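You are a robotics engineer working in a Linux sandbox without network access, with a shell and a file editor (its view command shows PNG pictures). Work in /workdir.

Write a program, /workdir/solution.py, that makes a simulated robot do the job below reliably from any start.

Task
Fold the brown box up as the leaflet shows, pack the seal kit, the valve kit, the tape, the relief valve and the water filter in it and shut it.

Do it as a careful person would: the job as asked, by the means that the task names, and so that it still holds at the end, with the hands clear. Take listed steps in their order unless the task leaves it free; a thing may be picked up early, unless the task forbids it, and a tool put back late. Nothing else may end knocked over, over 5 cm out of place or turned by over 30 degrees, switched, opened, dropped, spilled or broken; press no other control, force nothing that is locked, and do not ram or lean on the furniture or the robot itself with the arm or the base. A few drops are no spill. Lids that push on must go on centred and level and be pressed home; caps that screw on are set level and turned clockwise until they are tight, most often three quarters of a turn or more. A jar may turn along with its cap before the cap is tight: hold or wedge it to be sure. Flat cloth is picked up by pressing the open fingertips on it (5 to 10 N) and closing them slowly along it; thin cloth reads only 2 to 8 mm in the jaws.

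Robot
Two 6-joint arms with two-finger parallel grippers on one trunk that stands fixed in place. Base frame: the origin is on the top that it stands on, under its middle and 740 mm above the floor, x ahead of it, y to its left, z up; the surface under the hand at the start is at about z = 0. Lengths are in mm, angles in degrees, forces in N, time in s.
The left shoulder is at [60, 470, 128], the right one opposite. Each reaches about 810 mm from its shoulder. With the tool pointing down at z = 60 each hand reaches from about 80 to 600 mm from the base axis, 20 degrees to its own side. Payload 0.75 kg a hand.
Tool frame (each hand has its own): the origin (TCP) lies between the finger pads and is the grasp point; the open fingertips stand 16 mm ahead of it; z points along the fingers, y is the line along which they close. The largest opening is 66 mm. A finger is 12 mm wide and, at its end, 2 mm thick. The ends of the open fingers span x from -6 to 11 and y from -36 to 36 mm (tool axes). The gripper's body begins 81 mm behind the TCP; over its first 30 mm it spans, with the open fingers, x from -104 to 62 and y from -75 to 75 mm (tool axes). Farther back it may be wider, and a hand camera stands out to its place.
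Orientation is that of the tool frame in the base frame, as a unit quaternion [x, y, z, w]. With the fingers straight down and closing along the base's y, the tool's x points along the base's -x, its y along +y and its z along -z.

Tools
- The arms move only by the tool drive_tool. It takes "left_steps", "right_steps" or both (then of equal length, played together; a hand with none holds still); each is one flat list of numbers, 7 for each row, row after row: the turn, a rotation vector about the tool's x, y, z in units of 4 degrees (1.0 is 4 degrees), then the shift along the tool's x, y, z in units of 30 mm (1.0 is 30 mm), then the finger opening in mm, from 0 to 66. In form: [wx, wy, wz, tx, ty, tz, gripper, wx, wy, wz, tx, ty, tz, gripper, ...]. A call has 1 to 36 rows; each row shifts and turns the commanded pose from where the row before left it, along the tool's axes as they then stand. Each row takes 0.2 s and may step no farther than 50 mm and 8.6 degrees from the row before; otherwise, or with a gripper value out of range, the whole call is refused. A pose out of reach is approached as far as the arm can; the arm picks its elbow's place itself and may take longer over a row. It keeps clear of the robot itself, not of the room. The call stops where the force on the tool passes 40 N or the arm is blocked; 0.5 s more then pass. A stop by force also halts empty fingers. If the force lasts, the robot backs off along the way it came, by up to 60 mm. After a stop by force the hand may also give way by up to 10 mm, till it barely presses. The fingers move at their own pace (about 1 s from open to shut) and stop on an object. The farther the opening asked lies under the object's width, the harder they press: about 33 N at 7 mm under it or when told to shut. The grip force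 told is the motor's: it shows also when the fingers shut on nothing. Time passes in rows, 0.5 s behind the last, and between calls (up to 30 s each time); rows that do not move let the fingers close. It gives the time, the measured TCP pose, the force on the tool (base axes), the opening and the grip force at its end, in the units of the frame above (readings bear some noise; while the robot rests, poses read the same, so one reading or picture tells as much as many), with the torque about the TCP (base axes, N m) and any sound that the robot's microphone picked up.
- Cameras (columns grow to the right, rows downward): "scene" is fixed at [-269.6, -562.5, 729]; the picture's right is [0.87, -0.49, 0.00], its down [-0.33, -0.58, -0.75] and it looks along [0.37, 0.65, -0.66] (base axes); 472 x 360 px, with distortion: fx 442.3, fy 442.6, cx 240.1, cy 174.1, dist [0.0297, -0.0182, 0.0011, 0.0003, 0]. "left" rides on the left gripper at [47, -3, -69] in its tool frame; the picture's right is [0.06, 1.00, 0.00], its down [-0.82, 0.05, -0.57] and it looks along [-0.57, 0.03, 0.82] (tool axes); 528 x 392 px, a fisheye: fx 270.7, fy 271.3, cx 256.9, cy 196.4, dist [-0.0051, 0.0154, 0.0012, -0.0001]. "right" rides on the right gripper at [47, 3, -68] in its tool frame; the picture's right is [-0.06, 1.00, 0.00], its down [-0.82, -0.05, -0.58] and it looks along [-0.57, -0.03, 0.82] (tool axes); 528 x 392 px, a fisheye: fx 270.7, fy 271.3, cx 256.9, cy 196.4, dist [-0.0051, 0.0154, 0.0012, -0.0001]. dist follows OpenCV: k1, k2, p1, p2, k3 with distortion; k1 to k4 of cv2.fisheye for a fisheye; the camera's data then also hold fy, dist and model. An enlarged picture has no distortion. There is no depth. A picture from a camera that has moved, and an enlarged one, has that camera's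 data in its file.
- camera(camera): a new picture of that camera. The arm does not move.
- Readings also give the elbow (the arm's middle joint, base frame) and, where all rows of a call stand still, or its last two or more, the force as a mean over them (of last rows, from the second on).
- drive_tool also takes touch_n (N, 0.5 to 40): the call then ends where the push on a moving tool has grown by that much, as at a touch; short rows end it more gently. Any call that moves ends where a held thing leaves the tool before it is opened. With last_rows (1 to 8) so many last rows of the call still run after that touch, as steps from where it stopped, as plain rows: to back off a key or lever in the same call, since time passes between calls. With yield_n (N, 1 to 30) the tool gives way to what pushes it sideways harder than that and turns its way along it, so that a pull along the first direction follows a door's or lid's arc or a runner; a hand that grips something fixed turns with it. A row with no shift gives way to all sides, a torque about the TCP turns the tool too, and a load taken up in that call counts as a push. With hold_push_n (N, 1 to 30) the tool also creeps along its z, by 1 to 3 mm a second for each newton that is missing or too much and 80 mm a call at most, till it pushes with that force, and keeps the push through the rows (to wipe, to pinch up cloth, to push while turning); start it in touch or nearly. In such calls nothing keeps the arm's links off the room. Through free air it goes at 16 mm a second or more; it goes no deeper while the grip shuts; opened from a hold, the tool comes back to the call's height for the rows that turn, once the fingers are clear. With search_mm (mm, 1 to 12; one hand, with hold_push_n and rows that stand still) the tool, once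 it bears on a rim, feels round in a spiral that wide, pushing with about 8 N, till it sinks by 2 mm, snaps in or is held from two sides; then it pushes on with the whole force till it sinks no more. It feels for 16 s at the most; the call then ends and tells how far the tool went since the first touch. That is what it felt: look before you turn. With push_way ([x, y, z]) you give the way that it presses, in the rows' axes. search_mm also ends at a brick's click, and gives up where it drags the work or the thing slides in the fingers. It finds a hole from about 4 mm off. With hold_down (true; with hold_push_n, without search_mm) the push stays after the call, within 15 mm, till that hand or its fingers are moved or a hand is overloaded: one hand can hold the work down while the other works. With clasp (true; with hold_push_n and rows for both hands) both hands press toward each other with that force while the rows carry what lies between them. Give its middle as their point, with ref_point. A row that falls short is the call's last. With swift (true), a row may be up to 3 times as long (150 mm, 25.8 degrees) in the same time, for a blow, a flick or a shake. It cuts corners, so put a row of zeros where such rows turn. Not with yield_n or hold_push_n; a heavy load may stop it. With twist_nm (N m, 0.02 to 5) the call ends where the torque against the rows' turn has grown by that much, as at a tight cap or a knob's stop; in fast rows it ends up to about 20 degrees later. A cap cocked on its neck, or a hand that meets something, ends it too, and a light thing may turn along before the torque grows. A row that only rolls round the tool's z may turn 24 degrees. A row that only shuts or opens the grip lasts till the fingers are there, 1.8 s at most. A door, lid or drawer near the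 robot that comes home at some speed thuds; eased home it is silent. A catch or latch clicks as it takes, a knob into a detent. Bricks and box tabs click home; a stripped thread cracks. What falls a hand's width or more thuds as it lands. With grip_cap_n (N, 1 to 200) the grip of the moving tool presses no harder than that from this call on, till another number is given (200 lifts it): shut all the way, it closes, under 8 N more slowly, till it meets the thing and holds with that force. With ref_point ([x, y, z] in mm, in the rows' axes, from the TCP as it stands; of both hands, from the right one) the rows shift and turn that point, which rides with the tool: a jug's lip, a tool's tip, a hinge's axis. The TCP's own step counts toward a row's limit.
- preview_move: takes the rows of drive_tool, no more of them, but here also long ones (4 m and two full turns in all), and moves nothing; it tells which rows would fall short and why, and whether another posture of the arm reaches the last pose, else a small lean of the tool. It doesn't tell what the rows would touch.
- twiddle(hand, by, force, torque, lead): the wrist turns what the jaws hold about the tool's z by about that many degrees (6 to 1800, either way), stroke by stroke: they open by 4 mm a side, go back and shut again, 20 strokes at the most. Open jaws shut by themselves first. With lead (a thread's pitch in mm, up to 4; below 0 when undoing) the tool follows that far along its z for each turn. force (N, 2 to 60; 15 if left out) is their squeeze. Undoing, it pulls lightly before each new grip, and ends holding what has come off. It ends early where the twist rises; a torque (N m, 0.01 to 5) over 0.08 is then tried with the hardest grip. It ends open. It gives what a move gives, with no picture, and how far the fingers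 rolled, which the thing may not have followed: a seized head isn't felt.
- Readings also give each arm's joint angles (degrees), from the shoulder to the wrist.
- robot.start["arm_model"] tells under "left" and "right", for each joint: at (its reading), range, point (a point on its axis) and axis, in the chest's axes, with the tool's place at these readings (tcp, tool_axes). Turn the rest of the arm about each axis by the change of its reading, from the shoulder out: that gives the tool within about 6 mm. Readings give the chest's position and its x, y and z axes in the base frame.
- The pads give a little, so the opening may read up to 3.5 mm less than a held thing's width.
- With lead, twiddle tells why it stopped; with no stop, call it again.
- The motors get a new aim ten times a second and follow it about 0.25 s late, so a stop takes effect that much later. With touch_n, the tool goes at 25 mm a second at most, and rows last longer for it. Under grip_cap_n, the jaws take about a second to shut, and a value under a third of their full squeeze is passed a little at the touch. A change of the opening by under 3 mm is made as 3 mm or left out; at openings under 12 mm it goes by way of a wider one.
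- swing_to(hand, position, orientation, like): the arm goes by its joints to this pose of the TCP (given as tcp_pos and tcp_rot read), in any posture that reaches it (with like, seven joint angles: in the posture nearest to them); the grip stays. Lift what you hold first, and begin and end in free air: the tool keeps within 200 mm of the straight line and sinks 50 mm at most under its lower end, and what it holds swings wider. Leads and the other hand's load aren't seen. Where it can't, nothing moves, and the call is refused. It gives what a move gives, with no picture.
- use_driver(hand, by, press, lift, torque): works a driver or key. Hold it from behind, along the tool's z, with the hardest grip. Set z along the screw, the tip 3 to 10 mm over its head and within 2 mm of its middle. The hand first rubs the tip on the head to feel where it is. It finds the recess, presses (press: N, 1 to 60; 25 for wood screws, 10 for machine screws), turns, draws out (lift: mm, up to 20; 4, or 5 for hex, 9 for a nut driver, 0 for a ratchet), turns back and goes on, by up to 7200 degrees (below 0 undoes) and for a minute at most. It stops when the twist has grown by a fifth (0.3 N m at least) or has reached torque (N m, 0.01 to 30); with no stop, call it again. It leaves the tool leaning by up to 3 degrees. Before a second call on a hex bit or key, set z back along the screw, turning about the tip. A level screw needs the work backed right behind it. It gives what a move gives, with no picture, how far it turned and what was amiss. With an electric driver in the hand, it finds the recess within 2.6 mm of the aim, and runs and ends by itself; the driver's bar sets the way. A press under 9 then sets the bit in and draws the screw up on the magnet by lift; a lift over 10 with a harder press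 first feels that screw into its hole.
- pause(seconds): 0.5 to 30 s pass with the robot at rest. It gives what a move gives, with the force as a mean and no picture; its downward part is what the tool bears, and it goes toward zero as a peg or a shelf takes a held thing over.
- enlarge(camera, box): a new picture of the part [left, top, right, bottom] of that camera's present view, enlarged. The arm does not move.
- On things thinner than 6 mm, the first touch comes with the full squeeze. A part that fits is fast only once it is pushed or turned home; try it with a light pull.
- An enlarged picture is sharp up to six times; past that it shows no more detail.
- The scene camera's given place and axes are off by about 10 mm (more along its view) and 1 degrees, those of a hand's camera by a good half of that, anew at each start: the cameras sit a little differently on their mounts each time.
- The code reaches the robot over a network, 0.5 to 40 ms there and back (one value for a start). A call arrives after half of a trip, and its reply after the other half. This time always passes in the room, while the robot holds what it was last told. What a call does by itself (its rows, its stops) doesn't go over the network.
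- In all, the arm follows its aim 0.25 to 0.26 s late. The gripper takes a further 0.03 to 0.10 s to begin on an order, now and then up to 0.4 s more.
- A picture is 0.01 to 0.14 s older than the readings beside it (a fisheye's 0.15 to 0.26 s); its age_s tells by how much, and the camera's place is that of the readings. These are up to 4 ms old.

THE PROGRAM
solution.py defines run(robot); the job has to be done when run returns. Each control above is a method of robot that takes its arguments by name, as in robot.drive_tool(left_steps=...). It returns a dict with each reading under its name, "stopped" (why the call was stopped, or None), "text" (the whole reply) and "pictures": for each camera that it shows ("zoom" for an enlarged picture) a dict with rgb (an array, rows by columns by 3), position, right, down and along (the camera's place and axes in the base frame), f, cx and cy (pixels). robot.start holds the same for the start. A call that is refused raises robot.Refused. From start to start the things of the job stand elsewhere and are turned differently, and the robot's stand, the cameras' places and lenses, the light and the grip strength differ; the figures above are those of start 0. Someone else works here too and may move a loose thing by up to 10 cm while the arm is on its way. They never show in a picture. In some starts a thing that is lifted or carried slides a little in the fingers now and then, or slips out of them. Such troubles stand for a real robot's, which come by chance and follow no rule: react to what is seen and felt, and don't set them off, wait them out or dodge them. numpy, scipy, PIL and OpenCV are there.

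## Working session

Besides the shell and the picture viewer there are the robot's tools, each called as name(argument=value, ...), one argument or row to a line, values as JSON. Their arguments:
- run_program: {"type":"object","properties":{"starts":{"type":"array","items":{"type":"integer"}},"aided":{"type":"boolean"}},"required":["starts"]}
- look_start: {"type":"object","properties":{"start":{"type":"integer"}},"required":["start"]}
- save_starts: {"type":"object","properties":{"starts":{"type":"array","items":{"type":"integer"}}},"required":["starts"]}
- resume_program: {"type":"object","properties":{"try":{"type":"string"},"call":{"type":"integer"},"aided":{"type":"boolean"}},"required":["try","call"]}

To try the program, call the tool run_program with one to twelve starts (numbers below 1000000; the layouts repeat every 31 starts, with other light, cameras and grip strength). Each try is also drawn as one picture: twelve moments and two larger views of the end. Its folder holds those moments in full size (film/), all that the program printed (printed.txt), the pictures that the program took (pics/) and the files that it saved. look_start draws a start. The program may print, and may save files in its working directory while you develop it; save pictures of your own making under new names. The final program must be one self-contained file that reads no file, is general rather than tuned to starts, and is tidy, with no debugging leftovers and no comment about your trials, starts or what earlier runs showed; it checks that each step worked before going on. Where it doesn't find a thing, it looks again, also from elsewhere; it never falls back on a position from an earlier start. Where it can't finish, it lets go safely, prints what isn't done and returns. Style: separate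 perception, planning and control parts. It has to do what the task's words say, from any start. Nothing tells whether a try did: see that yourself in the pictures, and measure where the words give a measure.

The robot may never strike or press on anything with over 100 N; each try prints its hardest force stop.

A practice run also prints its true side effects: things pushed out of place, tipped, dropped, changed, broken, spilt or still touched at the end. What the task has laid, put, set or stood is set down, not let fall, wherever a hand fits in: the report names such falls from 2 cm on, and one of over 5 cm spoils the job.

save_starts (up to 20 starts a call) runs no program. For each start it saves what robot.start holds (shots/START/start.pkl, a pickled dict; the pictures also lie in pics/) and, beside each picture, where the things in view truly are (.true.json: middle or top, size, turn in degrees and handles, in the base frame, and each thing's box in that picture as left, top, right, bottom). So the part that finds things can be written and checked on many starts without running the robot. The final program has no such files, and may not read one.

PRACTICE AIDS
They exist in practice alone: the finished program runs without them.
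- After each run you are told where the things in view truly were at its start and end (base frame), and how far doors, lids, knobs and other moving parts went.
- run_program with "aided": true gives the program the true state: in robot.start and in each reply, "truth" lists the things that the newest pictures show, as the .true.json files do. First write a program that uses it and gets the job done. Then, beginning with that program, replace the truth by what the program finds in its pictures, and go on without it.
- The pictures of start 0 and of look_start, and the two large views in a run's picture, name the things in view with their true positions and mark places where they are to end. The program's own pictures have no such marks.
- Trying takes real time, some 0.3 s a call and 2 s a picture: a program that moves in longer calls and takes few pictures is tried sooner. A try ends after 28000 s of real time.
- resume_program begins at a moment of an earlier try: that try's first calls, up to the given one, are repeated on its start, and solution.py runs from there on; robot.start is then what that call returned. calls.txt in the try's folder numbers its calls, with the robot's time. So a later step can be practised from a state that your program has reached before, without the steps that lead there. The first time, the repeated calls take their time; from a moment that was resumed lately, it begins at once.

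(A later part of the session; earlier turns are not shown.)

```bash
cd /workdir && ls && wc src/*.py && cat src/h_job.py
```

```text
ch.sh
dev
dry.py
dryall.sh
last.sh
log.sh
mk.sh
mont.py
old
pics
runs
shots
solution.py
src
src_v1
src_v2
src_v3
src_v4
src_v5
start0
sub.py
view
   141    706   5585 src/a_geometry.py
   224   1350   9799 src/b_models.py
   479   2815  23145 src/c_perception.py
   446   2930  23181 src/e_planning.py
   226   1269  11333 src/f_control.py
   277   1469  14099 src/g_cell.py
   665   3046  31450 src/h_job.py
  2458  13585 118592 total


# ======================================================================================
# The job
# ======================================================================================

@dataclass(frozen=True)
class Step:
    """A part of the job: what puts the box in place for it, what does it, and the creases in doubt if it fails."""
    name: str
    place: Callable
    act: Callable
    doubtful: list


class Job:
    """The steps of the leaflet, the packing and the shutting."""

    REAR_SPOTS = [vec(x, y, CARD) for x in (-55, -30, 0, 30, 55) for y in (20, 35, 45)]
    LOWERING_STYLES = list(itertools.product((1, -1), (10, 0), (0, -10, 10, -20, 20)))
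    LOCKED = {"front": 90, "rim": 82, "inner": 98}

    def __init__(self, cell):
        self.cell = cell
        self.mirror = np.sign(cell.back.kinematics.shoulder[1])
        self.far, self.near = ("right", "left") if self.mirror > 0 else ("left", "right")
        self.packed = {}        # places of the spares that are in, in the box's frame

    @property
    def box(self):
        return self.cell.box

    def expect(self, angles):
        self.cell.room.box = self.box.folded(angles)

    def station(self, x, y, yaw):
        """The box at a place that is given as for a lid that points to the robot's left."""
        yaw = self.box.yaw + wrap(90 - self.mirror * (90 - yaw) - self.box.yaw)
        return replace(self.box, x=x, y=self.mirror * y, yaw=yaw)

    def take_stand(self, styles, motion, spots, press, boxes, spared, folders=None):
        """Brings one hand over the start of a motion while the other presses the base down at one of the spots.

        Gives the hand that is to move and the style of motion that suits it.
        """
        cell, motions, plans = self.cell, [motion(style) for style in styles], []
        for folder in folders or (cell.back, cell.front):
            holder = cell.other(folder)
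            holds = pressing_aims(boxes[0], spots, holder.kinematics.shoulder)
            merit, chosen, hold = best_pair(cell.assess(folder, motions, boxes[:1]),
                                            cell.assess(holder, [[aim] for aim in holds], boxes, spared))
            plans.append((merit, chosen, folder, holder, holds[hold]))
            if merit > 12:
                break
        merit, chosen, folder, holder, hold = max(plans, key=lambda plan: plan[0])
        if merit < -6:
            raise Trouble("the hands have no room to work together")
        cell.approach({folder: motions[chosen][0], holder: hold.moved(20 * Z)})
        self.hold(holder, carried(hold, boxes[0], self.box), press)
        return folder, styles[chosen]

    @staticmethod
    def hold(holder, aim, press):
        holder.follow([aim.moved(3 * Z), aim.moved(ZERO, speed=20), aim.moved(ZERO, force=-press * Z)])

    @staticmethod
    def check_grip(arm, name, least=0.8, most=6.0):
        if not least < arm.read("finger_gap") < most:
            raise Trouble(f"the {name} is not between the fingers")

    def work(self, folder, aims, speed=60.0):
        """Moves the folding hand while the holding hand leans against its push."""
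        holder = self.cell.other(folder)
        steps = folder.steps_along(aims, speed)
        against = [(holder.q, replace(holder.aim, force=holder.aim.force * Z - aim.force * vec(0.55, 0.55, 0)))
                   for _, aim in steps]
        return play({folder: steps, holder: against})

    def withdraw(self, heights):
        """Lifts hands straight up to the given heights."""
        play({arm: arm.steps_along([arm.aim.moved(ZERO), arm.aim.moved(max(0, z - arm.aim.point[2]) * Z)], 100)
              for arm, z in heights.items()})

    def lift_edge(self, folder, aims):
        """Runs `lifting_aims` at the height at which the finger feels the table, and lets go."""
        folder.follow([aims[0].moved(5 * Z), aims[0]])
        level = np.clip(folder.miss()[2], -2, 3) * Z
        show(folder, "down")
        self.work(folder, [replace(aims[1], point=aims[1].point + level)])
        show(folder, "push")
        self.work(folder, [replace(aim, point=aim.point + level) for aim in aims[2:]])
        show(folder, "lift")
        self.work(folder, [aim.moved(12 * unit(aims[0].point - aims[1].point)) for aim in aims[:3:-1]], 90)

    def overfold(self, folder, name, style):
        """Pushes a side far over, holds it until the crease has set and backs off along the same way."""
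        aims, outward = folding_aims(self.box, name, *style, 156), self.box.axes @ vec(*PANELS[name].outward, 0)
        folder.follow([aims[0].moved(12 * outward + 12 * Z)], rest=3)
        self.work(folder, [aims[0].moved(7 * outward)] + aims)
        show(folder, "over")
        unloaded = folder.bias
        for _ in range(3):
            self.cell.wait(2)
            folder.trim()
            self.work(folder, aims[-1:])
        show(folder, "held")
        self.expect({name: 91, **{ear: -36 for ear in PANELS if PANELS[ear].parent == name}})
        aims = folding_aims(self.box, name, *style, 156)
        self.work(folder, [aim.moved(4 * outward) for aim in aims[::-3]] + [aims[0].moved(12 * outward + 30 * Z)], 90)
        folder.bias = unloaded

    def draw_out(self):
        """The back hand presses on the flat blank and draws it to where both hands have room for its far side."""
        cell, arm = self.cell, self.cell.back
        for _ in range(3):
            box = self.box
            wish = self.station(np.clip(box.x, 90, 200), np.clip(self.mirror * box.y, 60, 140), 0)
            goal = flat_berth(cell.room, replace(wish, yaw=box.yaw), f"{self.far} side")
            if box.off(goal) < 15 and box.x < goal.x + 9:
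                return
            holds = pressing_aims(box, [vec(0, 50, CARD)], arm.kinematics.shoulder)
            hold = holds[cell.assess(arm, [[aim, carried(aim, box, goal)] for aim in holds])[0].argmax()]
            cell.approach({arm: hold.moved(20 * Z), cell.front: cell.resting(cell.front)})
            self.hold(arm, hold, 22)
            there = carried(hold, box, goal)
            arm.follow([replace(there, force=8 * unit(there.point - hold.point) - 22 * Z)], 30, rest=2)
            show(arm, "drawn")
            self.withdraw({arm: 90})
            cell.room.box = goal
            cell.measure(slack=12)

    def lift_side(self, name):
        """Takes a side up by the edge of an ear. The ear gives a little, and the squeeze then helps to lift."""
        cell, out, end = self.cell, PANELS[name].outward[0], 1 if self.far in name else -1

        def lifting(side):
            return lifting_aims(self.box, name, name, vec(157.5 * out, 112 * end, 0), side, 56, (20, 20))

        def motion(side):
            """With room for the soft arms to be commanded toward each other, and to spring there if the edge slips."""
            aims = lifting(side)
            return [aims[0].moved(28 * Z), *aims[::3], *(aims[5].moved(-by * out * self.box.axes @ X) for by in (32, 64))]

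        spots = [vec(-x * out, y * end, CARD) for x in (0, 20, 40, 60) for y in (112, 98)]
        folder, side = self.take_stand((1, -1), motion, spots, 26, [self.box], [], [cell.back])
        cell.measure()
        for _ in range(4):
            self.lift_edge(folder, lifting(side))
            self.expect({name: 19})
            cell.measure([name])
            if self.box.angles[name] > 11:
                self.withdraw({cell.front: 25, folder: 60})
                return
        raise Trouble(f"the {name} does not rise")

    def fold_side(self, name):
        """Leaflet step 2."""
        cell = self.cell
        if self.box.angles[name] < 11:
            self.lift_side(name)

        def motion(style):
            aims = folding_aims(self.box, name, *style, 156)[::3]
            return [aims[0].moved(12 * self.box.axes @ vec(*PANELS[name].outward, 0) + 28 * Z)] + aims

        spots = [PANELS[name].spot(-inside, 0, CARD) for inside in (105, 120, 135, 150)]
        folder, style = self.take_stand(list(itertools.product((0, -15, 15), (1, -1))), motion, spots, 24,
                                        [self.box, self.box.folded({name: 156})], [])
        for enough in (82, 62, 62):
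            self.overfold(folder, name, style)
            cell.measure([name])
            if self.box.angles[name] > enough:
                self.expect({name: 92})
                self.withdraw({cell.other(folder): 25, folder: 75})
                return
        raise Trouble(f"the {name} does not stand")

    def fold_ear(self, name):
        """Leaflet step 3."""
        cell, wall = self.cell, PANELS[name].parent
        up = vec(*PANELS[wall].outward, 0)

        def plan(index):
            box = self.box.folded({name: max(0, self.box.angles[name])})
            grip = pinching_aims(box, name, [PANELS[name].spot(44, 0) + 7 * up], -up)[index]
            out, inner = box.directions(name)
            return (grip.moved(-24 * inner - 8 * out, gap=OPEN), replace(grip, gap=40.0),
                    [carried(grip, box, there, name) for there in passing(box, {name: 154}, 23)])

        def motion(index):
            astride, _, turning = plan(index)
            return [astride.backed(40)] + turning[:1] + turning[2::4]

        spots = [vec(x, y, CARD) for x in (-45, 0, 45) for y in (-165, -110, -50, 0, 50, 110)]
        folder, index = self.take_stand(range(10), motion, spots, 18,
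                                        [self.box.folded({name: angle}) for angle in (0, 154)], STANDING)
        astride, grip, turning = plan(index)
        folder.follow([astride.backed(30), astride, grip])
        folder.grip(0, grip_cap_n=10)
        show(folder, "grip")
        self.check_grip(folder, name)
        self.expect({name: 40})
        self.work(folder, turning)
        cell.wait(6)
        show(folder, "held")
        self.check_grip(folder, name)
        self.expect({name: 89})
        folder.follow([aim for aim in turning[::-1] if aim.box.angles[name] > 88])
        folder.grip(26, grip_cap_n=200)
        folder.follow([folder.aim.backed(45)], 100)
        self.withdraw({cell.other(folder): 25})
        cell.measure()

    def lift_front(self):
        """Leaflet step 4."""
        cell = self.cell
        if sliding_room(cell.room, self.box, vec(self.box.x, self.box.y, self.box.yaw)[None], FRONT)[0] < 6:
            self.slide_to(170, 200, 0, FRONT, 6)

        def lifting(box, side):
            edge = PANELS["inner"].spot(PANELS["inner"].width(0), 0)
            if box.point("inner", edge)[2] < 7:
                return lifting_aims(box.folded({"front": 0}), "front", "inner", edge, side, 42, (18, 8))
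            return lifting_aims(box, "front", "inner", edge, side, 84, (5, 0), lean=26)

        def motion(side):
            aims = lifting(self.box, side)
            return [aims[0].moved(25 * Z)] + aims[::4] + lifting(self.box.folded({"front": 9}), side)[::4]

        folder, side = self.take_stand((1, -1), motion, self.REAR_SPOTS, 22, [self.box], STANDING, [cell.front])
        for _ in range(6):
            self.lift_edge(folder, lifting(self.box, side))
            self.expect({"front": 40 if self.box.angles["front"] > 3 else 9})
            cell.measure(["front"])
            if self.box.angles["front"] > 30:
                self.withdraw({cell.back: 70, folder: 75})
                return
        raise Trouble("the front wall does not rise")

    def roll_front(self):
        """Leaflet steps 5 and 6."""
        cell, outward = self.cell, self.box.axes @ -Y

        def motion(side):
            return [rolling_aims(self.box, side)[0].moved(16 * outward + 5 * Z)] + rolling_aims(self.box, side)[::3]

        folder, side = self.take_stand((1, -1), motion, self.REAR_SPOTS, 22, [self.box], STANDING, [cell.front])
        cell.measure([], ["front"])
        aims = rolling_aims(self.box, side)
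        folder.follow([aims[0].moved(7 * outward)])
        self.work(folder, aims[:6])
        self.work(folder, aims[6:], 30)
        show(folder, "rolled")
        self.expect(self.LOCKED)
        clicks = 0
        for lean in (0, 9) * 5:
            if clicks < 2:
                clicks += folder.follow([latching_aim(self.box, side, lean)], 8, rest=2).count("click")
                show(folder, lean)
        folder.grip(30)
        self.withdraw({cell.back: 70, folder: 70})
        cell.measure(["front"] if clicks < 2 else [])
        if self.box.angles["front"] < 82:
            self.expect({"rim": 45, "inner": 55})
            raise Trouble("the tabs have not clicked home")
        self.expect(self.LOCKED)

    def take_front(self):
        """The front hand pinches the double wall."""
        cell, arm = self.cell, self.cell.front

        def motion(side):
            grip = Aim(self.box.at(0, -78, 28), across(self.box, "front", 2, side), 30.0)
            return [grip.backed(40), grip]

        side = cell.choose(arm, (1, -1), motion)
        cell.approach({arm: motion(side)[0]})
        arm.follow(motion(side))
        arm.grip(0)
        self.check_grip(arm, "front wall", 5, 13)
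        return motion(side)[1]

    def draw_lid_up(self):
        """The back hand takes the lid of the rocked box by its flap and swings it up."""
        cell, holder, folder = self.cell, self.cell.front, self.cell.back

        def motion(style):
            aims = drawing_aims(self.box, *style)
            return [aims[0].backed(40)] + aims

        style = cell.choose(folder, list(itertools.product((0, -60, 60), range(10), (18, 28))), motion)
        cell.approach({folder: motion(style)[0]}, ["back"])
        grip, *aims = drawing_aims(self.box, *style)
        folder.follow([grip])
        folder.grip(0)
        show(folder, "grip")
        self.check_grip(folder, "flap")
        together({folder: aims, holder: [replace(carried(holder.aim, self.box, aim.box), force=aim.force * vec(-1, -1, 0))
                                         for aim in aims]}, 70)
        cell.wait(5)
        show(folder, "up")
        self.check_grip(folder, "flap")
        self.release_panel(folder, "flap", {"back": 42, "lid": self.box.angles["lid"], "flap": 0})

    def raise_back(self):
        """Leaflet step 7. The front hand keeps hold of the box and rocks it, which takes the lid off the table."""
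        cell, holder = self.cell, self.cell.front
        cell.travel({cell.back: cell.resting(cell.back)})
        hold, level = replace(self.take_front(), gap=None), self.box
        cell.room.box = level.tipped(-20, "front")
        try:
            holder.follow([carried(hold, level, self.box)], 15)
< truncated lines 345-388 >
...x = folder.aim.box
        folder.grip(30)
        folder.follow([folder.aim.backed(32)])
        show(folder, "off")

    def raise_wing(self, name):
        cell, folder, box = self.cell, self.cell.back, self.box
        stages, out = passing(box, {name: 116}, 19), PANELS[name].outward[0]
        grips = [replace(grip, gap=50.0) for grip in
                 pinching_aims(box, name, [vec(out * 134, 257, 0)], -Y, -out * vec(-8, 0, 6, 13, 25))]
        grip = grips[cell.choose(folder, range(len(grips)), lambda index: [grips[index].backed(40)] + [
            carried(grips[index], box, there, name) for there in stages[::3]])]
        cell.travel({folder: grip.backed(40)})
        folder.trim()
        self.turn_panel(folder, name, grip, stages, 4, {name: 65})

    def fold_wing(self, name):
        """Leaflet step 8, first half."""
        self.press_base()
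        if self.box.angles[name] < 50:
            self.raise_wing(name)
        cell, folder = self.cell, self.cell.back
        aims = creasing_aims(self.box, name, *cell.choose(folder, list(itertools.product((1, -1), (2, 8))),
                                                          lambda style: creasing_aims(self.box, name, *style)))
        cell.travel({folder: aims[0]})
        folder.trim()
        self.work(folder, aims[:4])
        show(folder, "swept")
        self.work(folder, aims[4:])
        cell.wait(6)
        show(folder, f"flat {folder.read('finger_gap')} {folder.read('finger_force')}")
        self.check_grip(folder, name, most=9)
        folder.grip(22)
        self.work(folder, [aim.moved(ZERO) for aim in aims[3::-1]])
        show(folder, "out")
        self.expect({name: 101})
        cell.measure([name], ["back", "lid"])
        if self.box.angles[name] < 80:
            raise Trouble(f"the {name} has sprung back")

    def fold_flap(self):
        """Leaflet step 8, second half. The lid is laid back meanwhile, which spares the wrist."""
        self.press_base()
        cell, folder, box = self.cell, self.cell.back, self.box

        def plan(style):
            along, index, back = style
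            grip = pinching_aims(box, "flap", [vec(along, 316, 0)], -Y, (0, -18, 18))[index]
            return replace(grip, gap=50.0), passing(box, {"flap": 112, "back": back}, 16)

        def motion(style):
            grip, stages = plan(style)
            return [grip.backed(40)] + [carried(grip, box, there, "flap") for there in stages[::3]]

        grip, stages = plan(cell.choose(folder, list(itertools.product((0, -45, 45), range(6), (32, 22, 12))), motion))
        cell.travel({folder: grip.backed(40)})
        folder.trim()
        self.turn_panel(folder, "flap", grip, stages, 6, {"flap": 62, "back": box.angles["back"]})
        cell.measure(["lid"])
        if self.box.angles["flap"] < 35:
            raise Trouble("the flap has sprung back")
        cell.front.follow([cell.front.aim.moved(ZERO), cell.front.aim.backed(40)])
        cell.travel({folder: cell.resting(folder)})

    def reach_for(self, name, place):
        """Brings the open front hand over a spare and looks again from there; gives the aim to take it at."""
        cell, arm = self.cell, self.cell.front

        def taking(side):
            return taking_aim(place, cell.room.level(place), side, min(OPEN, SPARES[name].size[1] + 20),
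                              arm.kinematics.shoulder)

        for _ in range(4):
            place = replace(place, yaw=self.box.yaw + 90) if name == "tape" else place
            side = cell.choose(arm, (1, -1), lambda side: [taking(side).backed(75), taking(side).backed(40)], HINGES)
            cell.travel({arm: taking(side).backed(75, gap=OPEN)})
            arm.trim()
            cell.wait()
            seen = cell.spot_spare(name, [cell.look(arm)], place, 110)
            if not seen:
                place = cell.hunt_spare(name)
                continue
            before, place = place, replace(seen, yaw=place.yaw + (name != "tape") * wrap(seen.yaw - place.yaw, 180))
            if place.off(before) < 25:
                return taking(side)
        raise Trouble(f"the {name} does not stay under the hand")

    def stow(self, name):
        """Carries the held spare to its berth and sets it down; gives the berth in the base frame."""
        cell, arm, width = self.cell, self.cell.front, SPARES[name].size[1]
        berth = free_berth(name, self.packed)

        def motion(side):
            put = taking_aim(self.box.carrying(berth), CARD, side, width + 8, arm.kinematics.shoulder)
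            return [put.backed(by, gap=None) for by in (70, 12, 0)]

        for _ in range(3):
            planned, arm.load = self.box, None
            side = cell.choose(arm, (1, -1), lambda side: [replace(aim, gap=width + 8) for aim in motion(side)], HINGES)
            arm.load = SPARES[name]
            cell.travel({arm: motion(side)[0]})
            cell.measure(slack=2)
            self.check_grip(arm, name, width - 8, width + 8)
            if self.box.off(planned) < 12:
                break
        self.set_down(motion(side)[2])
        return self.box.carrying(berth)

    def set_down(self, put):
        """From above the aim, the front hand lowers its load there and leaves it."""
        arm = self.cell.front
        arm.trim()
        arm.follow([put.backed(70), put.backed(12)])
        arm.trim()
        arm.follow([put], 20)
        gap, arm.load = min(OPEN, arm.read("finger_gap") + 10), None
        show(arm, "put", "x")
        arm.grip(gap, grip_cap_n=200)
        arm.follow([put.backed(70)], 100, rest=1)

    def pack(self, name):
        cell, arm, width = self.cell, self.cell.front, SPARES[name].size[1]
        place = cell.find_spare(name)
        if wall_room(name, self.box.within(place)) < 0:
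            take = self.reach_for(name, place)
            arm.follow([take.backed(40), take.backed(25), replace(take, speed=40)], 100)
            arm.grip(0, grip_cap_n=20)
            show(arm, "took", "x")
            self.check_grip(arm, name, width - 8, width + 8)
            arm.load = SPARES[name]
            arm.shift(50 * Z, 100, gap=None)
            try:
                berth = self.stow(name)
            except Trouble:
                if arm.load and arm.grip(0) > width - 8:
                    arm.shift(max(0, 70 - arm.aim.point[2]) * Z, gap=None)
                    cell.travel({arm: take.backed(70, gap=None)})
                    self.set_down(replace(take, gap=None))
                raise
            place = cell.spot_spare(name, [cell.look(arm)], berth, 20, 0.35) or cell.hunt_spare(name)
            if not cell.room.holds(place):
                raise Trouble(f"the {name} is not in the box")
        self.packed[name] = self.box.within(place)

    def tuck_lid(self):
        """The back hand lowers the lid; the front hand backs the box up, then bends the flap in."""
        cell, presser, tucker = self.cell, self.cell.back, self.cell.front
        cell.travel({tucker: cell.resting(tucker)})
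        cell.measure([], ["back", "lid"])

        def lowering():
            return passing(self.box, {"back": 90}, 5) + passing(self.box.folded({"back": 90}), {"lid": 64}, 9)[1:]

        def tucking():
            bending = passing(lowering()[-1], {"flap": 112}, 7)
            return bending + passing(bending[-1], {"lid": 80, "flap": 104}, 5)[1:]

        def stop(style):
            return Aim(self.box.at(0, -89, 38), self.box.axes @ facing(turn(X, style[0]) @ -Z, style[1] * X), 50.0)

        stand = cell.choose(tucker, list(itertools.product((45, 38, 56, 31), (1, -1))), lambda style: [
            replace(stop(style), box=lowering()[-1])] + tucking_aims(tucking(), stop(style).tool)[::3])
        style = cell.choose(presser, self.LOWERING_STYLES, lambda style: lowering_aims(lowering(), *style))
        behind = 20 * self.box.axes @ Y + 22 * (self.box.lid_slope > 90) * Z
        cell.approach({presser: lowering_aims(lowering(), *style)[0].moved(behind), tucker: stop(stand).backed(20)})
        tucker.follow([stop(stand)], 40)
        aims = lowering_aims(lowering(), *style)
        for part in (aims[:5], aims[5:9], aims[9:12], aims[12:]):
            presser.follow(part, 40)
            show(presser, "part")
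            presser.trim()
        cell.room.box = lowering()[-1]
        tucker.follow([stop(stand).backed(40), tucking_aims(tucking(), tucker.aim.tool)[0].backed(35)])
        tucker.trim()
        cell.measure([], ["lid", "flap"])
        aims = tucking_aims(tucking(), tucker.aim.tool)
        tucker.follow(aims[:7], 25)
        show(tucker, "tucked")
        together({tucker: aims[7:], presser: lowering_aims(tucking()[7:], *style)}, 20)
        show(presser, "in")
        tucker.shift(-30 * self.box.axes @ Y + 15 * Z)
        self.expect({"back": 90, "lid": 84, "flap": 92})
        return style

    def shut(self):
        """Leaflet step 9."""
        cell, presser = self.cell, self.cell.back

        def home(style):
            return lowering_aims([self.box.folded({"back": 90, "lid": 91})], *style)[0]

        if self.box.lid_slope < 167:
            style = self.tuck_lid()
        else:
            style = cell.choose(presser, self.LOWERING_STYLES, lambda style: [home(style)])
            cell.approach({presser: home(style).moved(65 * Z + 8 * self.box.axes @ Y)})
            presser.shift(-40 * Z)
        for push in (0, 5):
            presser.follow([replace(home(style), force=home(style).force - push * Z)], 20, rest=2)
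            show(presser, "home")
            if presser.miss()[2] < 1.5:
                break
        self.expect({"back": 89, "lid": 91, "flap": 90})
        presser.follow([presser.aim.moved(ZERO), presser.aim.backed(70)], 30)
        cell.rest()
        cell.wait(5)
        cell.measure(["lid"])
        if self.box.lid_slope < 175:
            raise Trouble("the lid is not down")

    def slide_to(self, x, y, yaw, rising, slack):
        """Takes the box by its far side and slides it to where the `rising` panels have room, unless it is about there."""
        cell, arm, wall = self.cell, self.cell.back, f"{self.far} side"
        goal = berth(cell.room, self.station(x, y, yaw), STANDING + rising)
        if self.box.off(goal) < slack:
            return
        places = sliding_way(cell.room, goal, [name for name in HINGES
                                               if self.box.point(name, PANELS[name].spot(30, 0))[2] > 4])

        def motion(index):
            grip = pinching_aims(self.box, wall, [PANELS[wall].spot(31, along) for along in (0, -30, 30)],
                                 -vec(*PANELS[wall].outward, 0))[index]
            return [grip.backed(45), grip] + [carried(grip, self.box, there.folded({wall: 94}), wall) for there in places]

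        index = cell.assess(arm, [motion(index) for index in range(30)])[0].argmax()
        cell.approach({arm: motion(index)[0], cell.front: cell.resting(cell.front)})
        above, grip, *way = motion(index)
        arm.follow([above.backed(-10), grip])
        arm.grip(0)
        self.check_grip(arm, wall)
        arm.follow([aim.moved(Z, gap=None) for aim in (grip, *way)], 70)
        show(arm, "slid")
        arm.grip(grip.gap)
        cell.room.box = goal
        arm.follow([arm.aim.backed(45)], 100)
        cell.measure(slack=8)
        if self.box.off(goal) > 16:
            raise Trouble("the box has not come along")

    def carry_to(self, x, y, yaw, slack):
        """Takes the box by its front wall and slides it to a place, unless it is within the slack of it."""
        cell, arm = self.cell, self.cell.front
        goal = berth(cell.room, self.station(x, y, yaw), HINGES)
        if self.box.off(goal) < slack:
            return
        cell.let_go(arm)
        cell.travel({cell.back: cell.resting(cell.back)})
        self.take_front()
        for _ in range(3):
            arm.follow([carried(arm.aim, self.box, there) for there in sliding_way(cell.room, goal, HINGES)], 30)
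            cell.room.box = goal
            cell.measure(slack=8)
            if self.box.off(goal) < 7:
                break
        arm.grip(30)
        self.withdraw({arm: 70})
        cell.measure([], ["back", "lid"])
        if self.box.off(goal) > 20:
            raise Trouble("the box has not come along")

    def steps(self):
        near, far = self.near, self.far
        ears = [f"{near} front ear", f"{near} back ear", f"{far} back ear", f"{far} front ear"]
        clear_of_mast = partial(self.slide_to, 168, 220, 0, [])
        clear_of_arm = partial(self.slide_to, 175, 30, 5, HINGES)
        turned = partial(self.carry_to, 170, 36, 11)
        return [Step(f"fold the {far} side up", self.draw_out, partial(self.fold_side, f"{far} side"), [f"{far} side"]),
                Step(f"fold the {near} side up", partial(clear_of_mast, 12), partial(self.fold_side, f"{near} side"),
                     [f"{near} side"]),
                *[Step(f"fold the {ear} in", partial(clear_of_mast, 40), partial(self.fold_ear, ear), []) for ear in ears],
                Step("fold the front wall up", partial(clear_of_mast, 50), self.lift_front, ["front"]),
                Step("roll the front wall over and lock it", partial(clear_of_arm, 15), self.roll_front, FRONT),
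                Step("fold the back wall up", partial(clear_of_arm, 15), self.raise_back, ["lid"]),
                *[Step(f"fold the {side} wing in", partial(turned, slack), partial(self.fold_wing, f"{side} wing"),
                       ["lid", f"{side} wing"]) for side, slack in ((near, 11), (far, 20))],
                Step("fold the flap in", partial(turned, 30), self.fold_flap, ["lid"]),
                *[Step(f"pack the {name}", partial(turned, 40), partial(self.pack, name), []) for name in SPARES],
                Step("shut the lid", partial(turned, 40), self.shut, ["lid"])]

    def attempt(self, step, tries=5):
        """Runs a step. Where it fails, lets go, looks at the box and runs it again."""
        for left in reversed(range(tries)):
            try:
                step.place()
                return step.act()
            except Trouble as trouble:
                trace(trouble)
                if not left:
                    raise
                print(f"Trying again: {trouble}.")
                self.cell.let_go(*self.cell.arms.values())
                self.cell.measure(step.doubtful, slack=8)


def run(robot):
    cell = Cell(robot)
    undone = ["fold the box", "pack it", "shut it"]
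    try:
        cell.get_ready()
        job = Job(cell)
        undone = [step.name for step in job.steps()]
        for step in job.steps():
            job.attempt(step)
            undone.remove(step.name)
        print("The box is folded, packed and shut.")
    except Trouble as trouble:
        cell.let_go(*cell.arms.values())
        with suppress(Trouble):
            cell.rest()
        print(f"Stopped because {trouble}. Not done: {'; '.join(undone)}.")
```

```bash
cd /workdir && sed -n 340,392p src/h_job.py; cat src/g_cell.py
```

```text
        """Pinches a panel, takes it through the stages, holds it there and lets it go where it rests."""
        box = self.box
        folder.follow([grip])
        folder.grip(0)
        show(folder, "grip")
        self.check_grip(folder, name)
        self.work(folder, [carried(grip, box, there, name) for there in stages])
        self.cell.wait(seconds)
        show(folder, "held")
        self.check_grip(folder, name)
        self.release_panel(folder, name, resting)

    def release_panel(self, folder, name, resting):
        """Takes a held panel to where it rests and lets it go."""
        held = folder.aim
        folder.follow([carried(held, held.box, there, name) for there in passing(held.box, resting, 8)])
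        self.cell.room.box = folder.aim.box
        folder.grip(30)
        folder.follow([folder.aim.backed(32)])
        show(folder, "off")

    def raise_wing(self, name):
        cell, folder, box = self.cell, self.cell.back, self.box
        stages, out = passing(box, {name: 116}, 19), PANELS[name].outward[0]
        grips = [replace(grip, gap=50.0) for grip in
                 pinching_aims(box, name, [vec(out * 134, 257, 0)], -Y, -out * vec(-8, 0, 6, 13, 25))]
        grip = grips[cell.choose(folder, range(len(grips)), lambda index: [grips[index].backed(40)] + [
            carried(grips[index], box, there, name) for there in stages[::3]])]
        cell.travel({folder: grip.backed(40)})
        folder.trim()
        self.turn_panel(folder, name, grip, stages, 4, {name: 65})

    def fold_wing(self, name):
        """Leaflet step 8, first half."""
        self.press_base()
        if self.box.angles[name] < 50:
            self.raise_wing(name)
        cell, folder = self.cell, self.cell.back
        aims = creasing_aims(self.box, name, *cell.choose(folder, list(itertools.product((1, -1), (2, 8))),
                                                          lambda style: creasing_aims(self.box, name, *style)))
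        cell.travel({folder: aims[0]})
        folder.trim()
        self.work(folder, aims[:4])
        show(folder, "swept")
        self.work(folder, aims[4:])
        cell.wait(6)
        show(folder, f"flat {folder.read('finger_gap')} {folder.read('finger_force')}")
        self.check_grip(folder, name, most=9)
        folder.grip(22)
        self.work(folder, [aim.moved(ZERO) for aim in aims[3::-1]])
        show(folder, "out")
        self.expect({name: 101})
        cell.measure([name], ["back", "lid"])


MIDDLE = (120.0, 0.0, 0.0)      # of the part of the table that the hands reach


class Cell:
    """Both arms, the cameras and what is known of the table."""

    def __init__(self, robot):
        self.link = Link(robot)
        self.arms = {hand: Arm(self.link, hand) for hand in ("left", "right")}
        self.back, self.front = self.arms.values()      # the arms at the box's lid and at its front wall
        self.room = Room([arm.kinematics.shoulder for arm in self.arms.values()], Box(*MIDDLE))
        self.gains = dict.fromkeys(("scene", *self.arms), 1.0)
        self.scene = self.view("scene", robot.start["pictures"]["scene"])
        self.balance([self.scene], colour_gains([self.scene]))

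    @property
    def box(self):
        return self.room.box

    def other(self, arm):
        return self.arms["left" if arm.hand == "right" else "right"]

    def assess(self, arm, motions, boxes=None, spared=()):
        return Planner(arm, self.room).assess(motions, boxes or [self.box], spared)

    def choose(self, arm, styles, motion, spared=()):
        """The style of a motion that suits an arm best while the other one stays where it is."""
        merits = [Planner(arm, self.room, self.other(arm).balls()).assess([motion(style)], [self.box], spared)[0][0]
                  for style in styles]
        note("merit", round(max(merits), 1), styles[np.argmax(merits)])
        if max(merits) < -9:
            raise Trouble(f"the {arm.hand} hand has no room to work")
        return styles[np.argmax(merits)]

    def travel(self, goals):
        """Takes one arm or both through free air to their aims, by way of their rest if need be."""
        for arm, aim in goals.items():
            if aim.gap is not None and aim.gap < arm.gap - 10:
                arm.grip(aim.gap)
        if not (self.try_travel(goals)
                or self.try_travel({arm: self.resting(arm) for arm in goals}) and self.try_travel(goals)):
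            raise Trouble("an arm has no free way")
        for arm in goals:
            if not arm.in_step:
                arm.swing(arm.q)

    def try_travel(self, goals):
        """Moves the arms together if they can, else in turn; tells whether there was a way."""
        joints = {arm: arm.joints_for([aim])[0] for arm, aim in goals.items()}
        gaps = {arm: max(arm.read("finger_gap"), aim.gap or 0) for arm, aim in goals.items()}

        def steps(arm, other_balls=None):
            way = Planner(arm, self.room, other_balls).route(joints[arm], gaps[arm])
            return way and arm.steps_through(way, goals[arm].gap)

        for arm in goals:
            arm.bias = np.zeros(6)
        if len(goals) == 2:
            both = {arm: steps(arm) for arm in goals}
            if all(both.values()) and self.pass_freely(both, gaps):
                play(both)
                return True
        for first in goals:
            second = self.other(first)
            plan = {first: steps(first, second.balls())}
            if plan[first] and second in goals:
                plan[second] = steps(second, first.balls(joints[first], gaps[first]))
            if all(plan.values()):
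                for arm, own in plan.items():
                    play({arm: own})
                return True
        return False

    @staticmethod
    def pass_freely(steps, gaps):
        apart = []
        for index in range(max(map(len, steps.values()))):
            (centres, radii), (other_centres, other_radii) = (
                arm.balls(own[min(index, len(own) - 1)][0], gaps[arm]) for arm, own in steps.items())
            apart.append((cdist(centres, other_centres) - radii[:, None] - other_radii).min())
        return min(apart) > max(8, min(35, apart[0] - 2, apart[-1] - 2))

    def wait(self, seconds=0.5):
        return self.link.call("pause", seconds=seconds)["text"]

    def view(self, camera, picture=None):
        picture = picture or self.link.call("camera", camera=camera)["pictures"][camera]
        view = View(camera, picture, self.gains[camera])
        view.hands = tuple(np.concatenate(parts) for parts in zip(*(arm.balls() for arm in self.arms.values())))
        return view

    def balance(self, views, gains):
        """Corrects the colours of these views and of all that their camera takes from now on."""
        self.gains[views[0].camera] *= gains
        for view in views:
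            view.rgb, view.maps = view.rgb * gains, {}

    def look(self, arm):
        """A picture by the hand's camera, with that camera's true place."""
        view = self.view(arm.hand)
        view.joints = arm.read_joints()
        view.position, view.axes = arm.errors.camera_place(arm.kinematics, view)
        return view

    def zoom(self, point, width):
        """An enlarged picture by the scene camera of so many mm round a point."""
        scene = self.scene
        half = vec(0.5, 0.38) * width * scene.focal / np.linalg.norm(point - scene.position)
        size = vec(*scene.rgb.shape[1::-1])
        middle = np.clip(scene.project(point), np.minimum(half, size / 2), np.maximum(size - half, size / 2))
        corners = np.r_[np.maximum(middle - half, 0), np.minimum(middle + half, size)]
        reply = self.link.call("enlarge", camera="scene", box=corners.astype(int).tolist())
        view = self.view("scene", reply["pictures"]["zoom"])
        view.position, view.axes = scene.position, scene.axes @ scene.told[1].T @ view.axes
        return view

    def resting(self, arm):
        """The open hand high and drawn back to its own side."""
        toward = self.box.at(0, 0, 0) - arm.kinematics.shoulder
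        return replace(arm.aim_of(vec(0.8 * atan2(toward[1], toward[0]), -28, 108, 0, 85, 0)), gap=OPEN)

    def rest(self):
        self.travel({arm: self.resting(arm) for arm in self.arms.values()})

    def let_go(self, *arms):
        """Takes the push off these hands, loosens their grip and draws them back from the work."""
        with suppress(Trouble):
            together({arm: [arm.aim.moved(ZERO, gap=None, force=force) for force in (arm.aim.force * Z, ZERO)]
                      for arm in arms})
        for arm in arms:
            with suppress(Trouble):
                arm.load = None
                arm.grip(min(OPEN, arm.read("finger_gap") + 16), grip_cap_n=200)
                if arm.aim.point[2] < 200:
                    ways = [[arm.aim.backed(by, gap=None), arm.aim.backed(by).moved((60 - by) * Z, gap=None)]
                            for by in (45, 20, 0)]
                    arm.follow(ways[self.assess(arm, ways, spared=None)[0].argmax()])

    def survey(self):
        """Looks for blank, leaflet and board in the scene picture; tells whether all are seen."""
        box, share = search_box([self.scene], Box(*MIDDLE), 300, 180)
        if share < 0.2:
            return False
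        self.room.box = fit_box([self.scene], box, {"x": 5, "y": 5, "yaw": 2}, (3,))
        self.back, self.front = sorted(self.arms.values(), key=lambda arm: -box.local(arm.kinematics.shoulder)[1])
        return self.find_furniture([self.scene])

    def find_furniture(self, views):
        """The leaflet faces the blank from its right; the board may lie anywhere."""
        beside = Placed(*self.box.at(350, -110, 0)[:2], self.box.yaw - 90)
        found = (search([(view, [LEAFLET_BORDER]) for view in views], beside, 240, 50, 20),
                 search([(view, [BOARD_BORDER]) for view in views], Placed(*MIDDLE), 380, 90, 20))
        self.room.leaflet, self.room.board = (place if share > 0.22 else None for place, share in found)
        return bool(self.room.leaflet and self.room.board)

    def view_blank(self):
        """Pictures of the flat blank from several postures of both arms."""
        postures = []
        for arm, end in ((self.back, 1), (self.front, -1)):
            targets = [self.box.at(x, end * y, 0) for x in (-110, 0, 110) for y in (-30, 60, 130)]
            postures.append(spread_out(Planner(arm, self.room).lookouts(targets, (170, 260), 900), 5))
        views = []
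        for pair in zip(*postures):
            goals = {arm: arm.aim_of(q) for arm, q in zip((self.back, self.front), pair)}
            crowded = Planner(self.back, self.room, self.front.balls(pair[1])).clearance(pair[0], OPEN)[0] < 40
            for lookers in ([[arm] for arm in goals] if crowded else [goals]):
                with suppress(Trouble):
                    self.travel({arm: goals[arm] if arm in lookers else self.resting(arm) for arm in goals})
                    self.wait()
                    views += [self.look(arm) for arm in lookers]
        return views

    def calibrate(self, views):
        """Learns the errors of arms and hand cameras from the flat blank; tells whether all fits."""
        errors, sightings = {}, []
        for hand, arm in self.arms.items():
            own = [view for view in views if view.camera == hand]
            if len(own) < 3:
                return False
            self.balance(own, colour_gains(own))
            errors[hand] = ArmErrors(np.r_[np.zeros(9), camera_shift(own, arm.mount), ZERO])
            for view in own:
                view.position, view.axes = errors[hand].camera_place(arm.kinematics, view)
                edges = align_view(view, self.box)
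                if len(edges[0]) > 40:
                    sightings.append((view, edges))
            if sum(view.camera == hand for view, _ in sightings) < 3:
                return False
        errors, box, miss = fit_arm_errors({hand: arm.kinematics for hand, arm in self.arms.items()},
                                           sightings, errors, self.box)
        note("calib", [len(edges[0]) for _, edges in sightings], round(miss, 2))
        if miss > 0.6:
            return False
        self.room.box = box
        for hand, arm in self.arms.items():
            arm.errors = errors[hand]
            arm.swing(arm.q)
        return True

    def get_ready(self):
        """Finds the things on the table and calibrates all cameras; looks anew where that fails."""
        for _ in range(4):
            self.room.doubt = 25.0
            seen, before = self.survey(), self.scene
            for arm in self.arms.values():
                arm.swing(Planner(arm, self.room).raised(arm.q, 30))
            self.rest()
            views = self.view_blank() if seen else []
            self.rest()
            self.scene = self.view("scene")
            if seen and self.relocated([self.scene]).off(self.box) < 8 and self.calibrate(views):
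                self.balance([before, self.scene], card_gains(self.scene, align_view(self.scene, self.box)))
                before.position, before.axes = self.scene.position, self.scene.axes
                self.room.doubt = 0.0
                if self.find_furniture([before, self.scene]):
                    return
        raise Trouble("the blank, the leaflet and the board are not all seen")

    def relocated(self, views):
        """The box where its silhouette is, if that is plainly not where it was taken to be."""
        found, share = search_box(views, self.box, 110, 35)
        return found if share > max(0.1, 1.4 * search_box(views, self.box, 2, 1, 2)[1] + 0.03) else self.box

    def measure(self, doubtful=(), loose=(), slack=5.0):
        """Looks with all cameras where the box is. `doubtful` creases may stand at any angle."""
        self.wait()
        views = [self.look(arm) for arm in self.arms.values()] + [self.zoom(self.box.at(0, 30, 30), 560)]
        box = self.relocated(views)
        spreads = {"x": slack, "y": slack, "yaw": slack / 2.5, **dict.fromkeys(loose, 5.0)}
        if doubtful:
            silhouettes = Silhouettes(views)
            if "lid" in doubtful:
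                box = silhouettes.scan_lid(box)
                spreads.update(dict.fromkeys(("back", "lid", "flap"), 8.0))
            for name in [name for name in doubtful if name not in spreads]:
                box = silhouettes.scan(fit_box(views, box, spreads), {name: range(0, 121, 4)})
                spreads[name] = 5.0
        self.room.box = fit_box(views, box, spreads)

    def approach(self, goals, loose=()):
        """Travels to aims at the box and makes sure that it has stayed in its place meanwhile."""
        planned = self.box
        self.travel(goals)
        self.measure([], loose)
        if self.box.off(planned) > 12:
            raise Trouble("the box is not where it was")
        for arm in goals:
            arm.trim()

    def spot_spare(self, name, views, near, reach, needed=0.48):
        """The spare where these views show it, or None."""
        place, share = search_spare(views, name, near, reach, self.room.level(near))
        if self.room.level(place) != self.room.level(near):
            place, share = search_spare(views, name, place, 20, self.room.level(place))
        note("spot", name, views[0].camera, round(place.x), round(place.y), round(place.yaw), round(float(share), 2))
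        return place if share > needed else None

    def find_spare(self, name):
        board = self.room.board
        return self.spot_spare(name, [self.zoom(board.at(0, 0, 0), 560)], board, 170) or self.hunt_spare(name)

    def hunt_spare(self, name):
        """The front hand looks for a spare from above: on the board, in the box and on the table round them."""
        arm, board = self.front, self.room.board
        shoulder = arm.kinematics.shoulder
        bearing = atan2(*(board.at(0, 0, 0) - shoulder)[1::-1])
        around = [Placed(*(shoulder + 330 * turn(Z, bearing + by) @ X)[:2], 0) for by in (-40, 0, 40)]
        for near in (board, self.box, *around, self.box, board):
            with suppress(Trouble):
                postures = Planner(arm, self.room, self.back.balls()).lookouts([near.at(0, 0, 0)], (230, 290), 200)
                self.travel({arm: replace(arm.aim_of(spread_out(postures, 1)[0]), gap=OPEN)})
                self.wait()
                if place := self.spot_spare(name, [self.look(arm)], near, 190):
                    return place
        raise Trouble(f"the {name} is nowhere to be seen")
```

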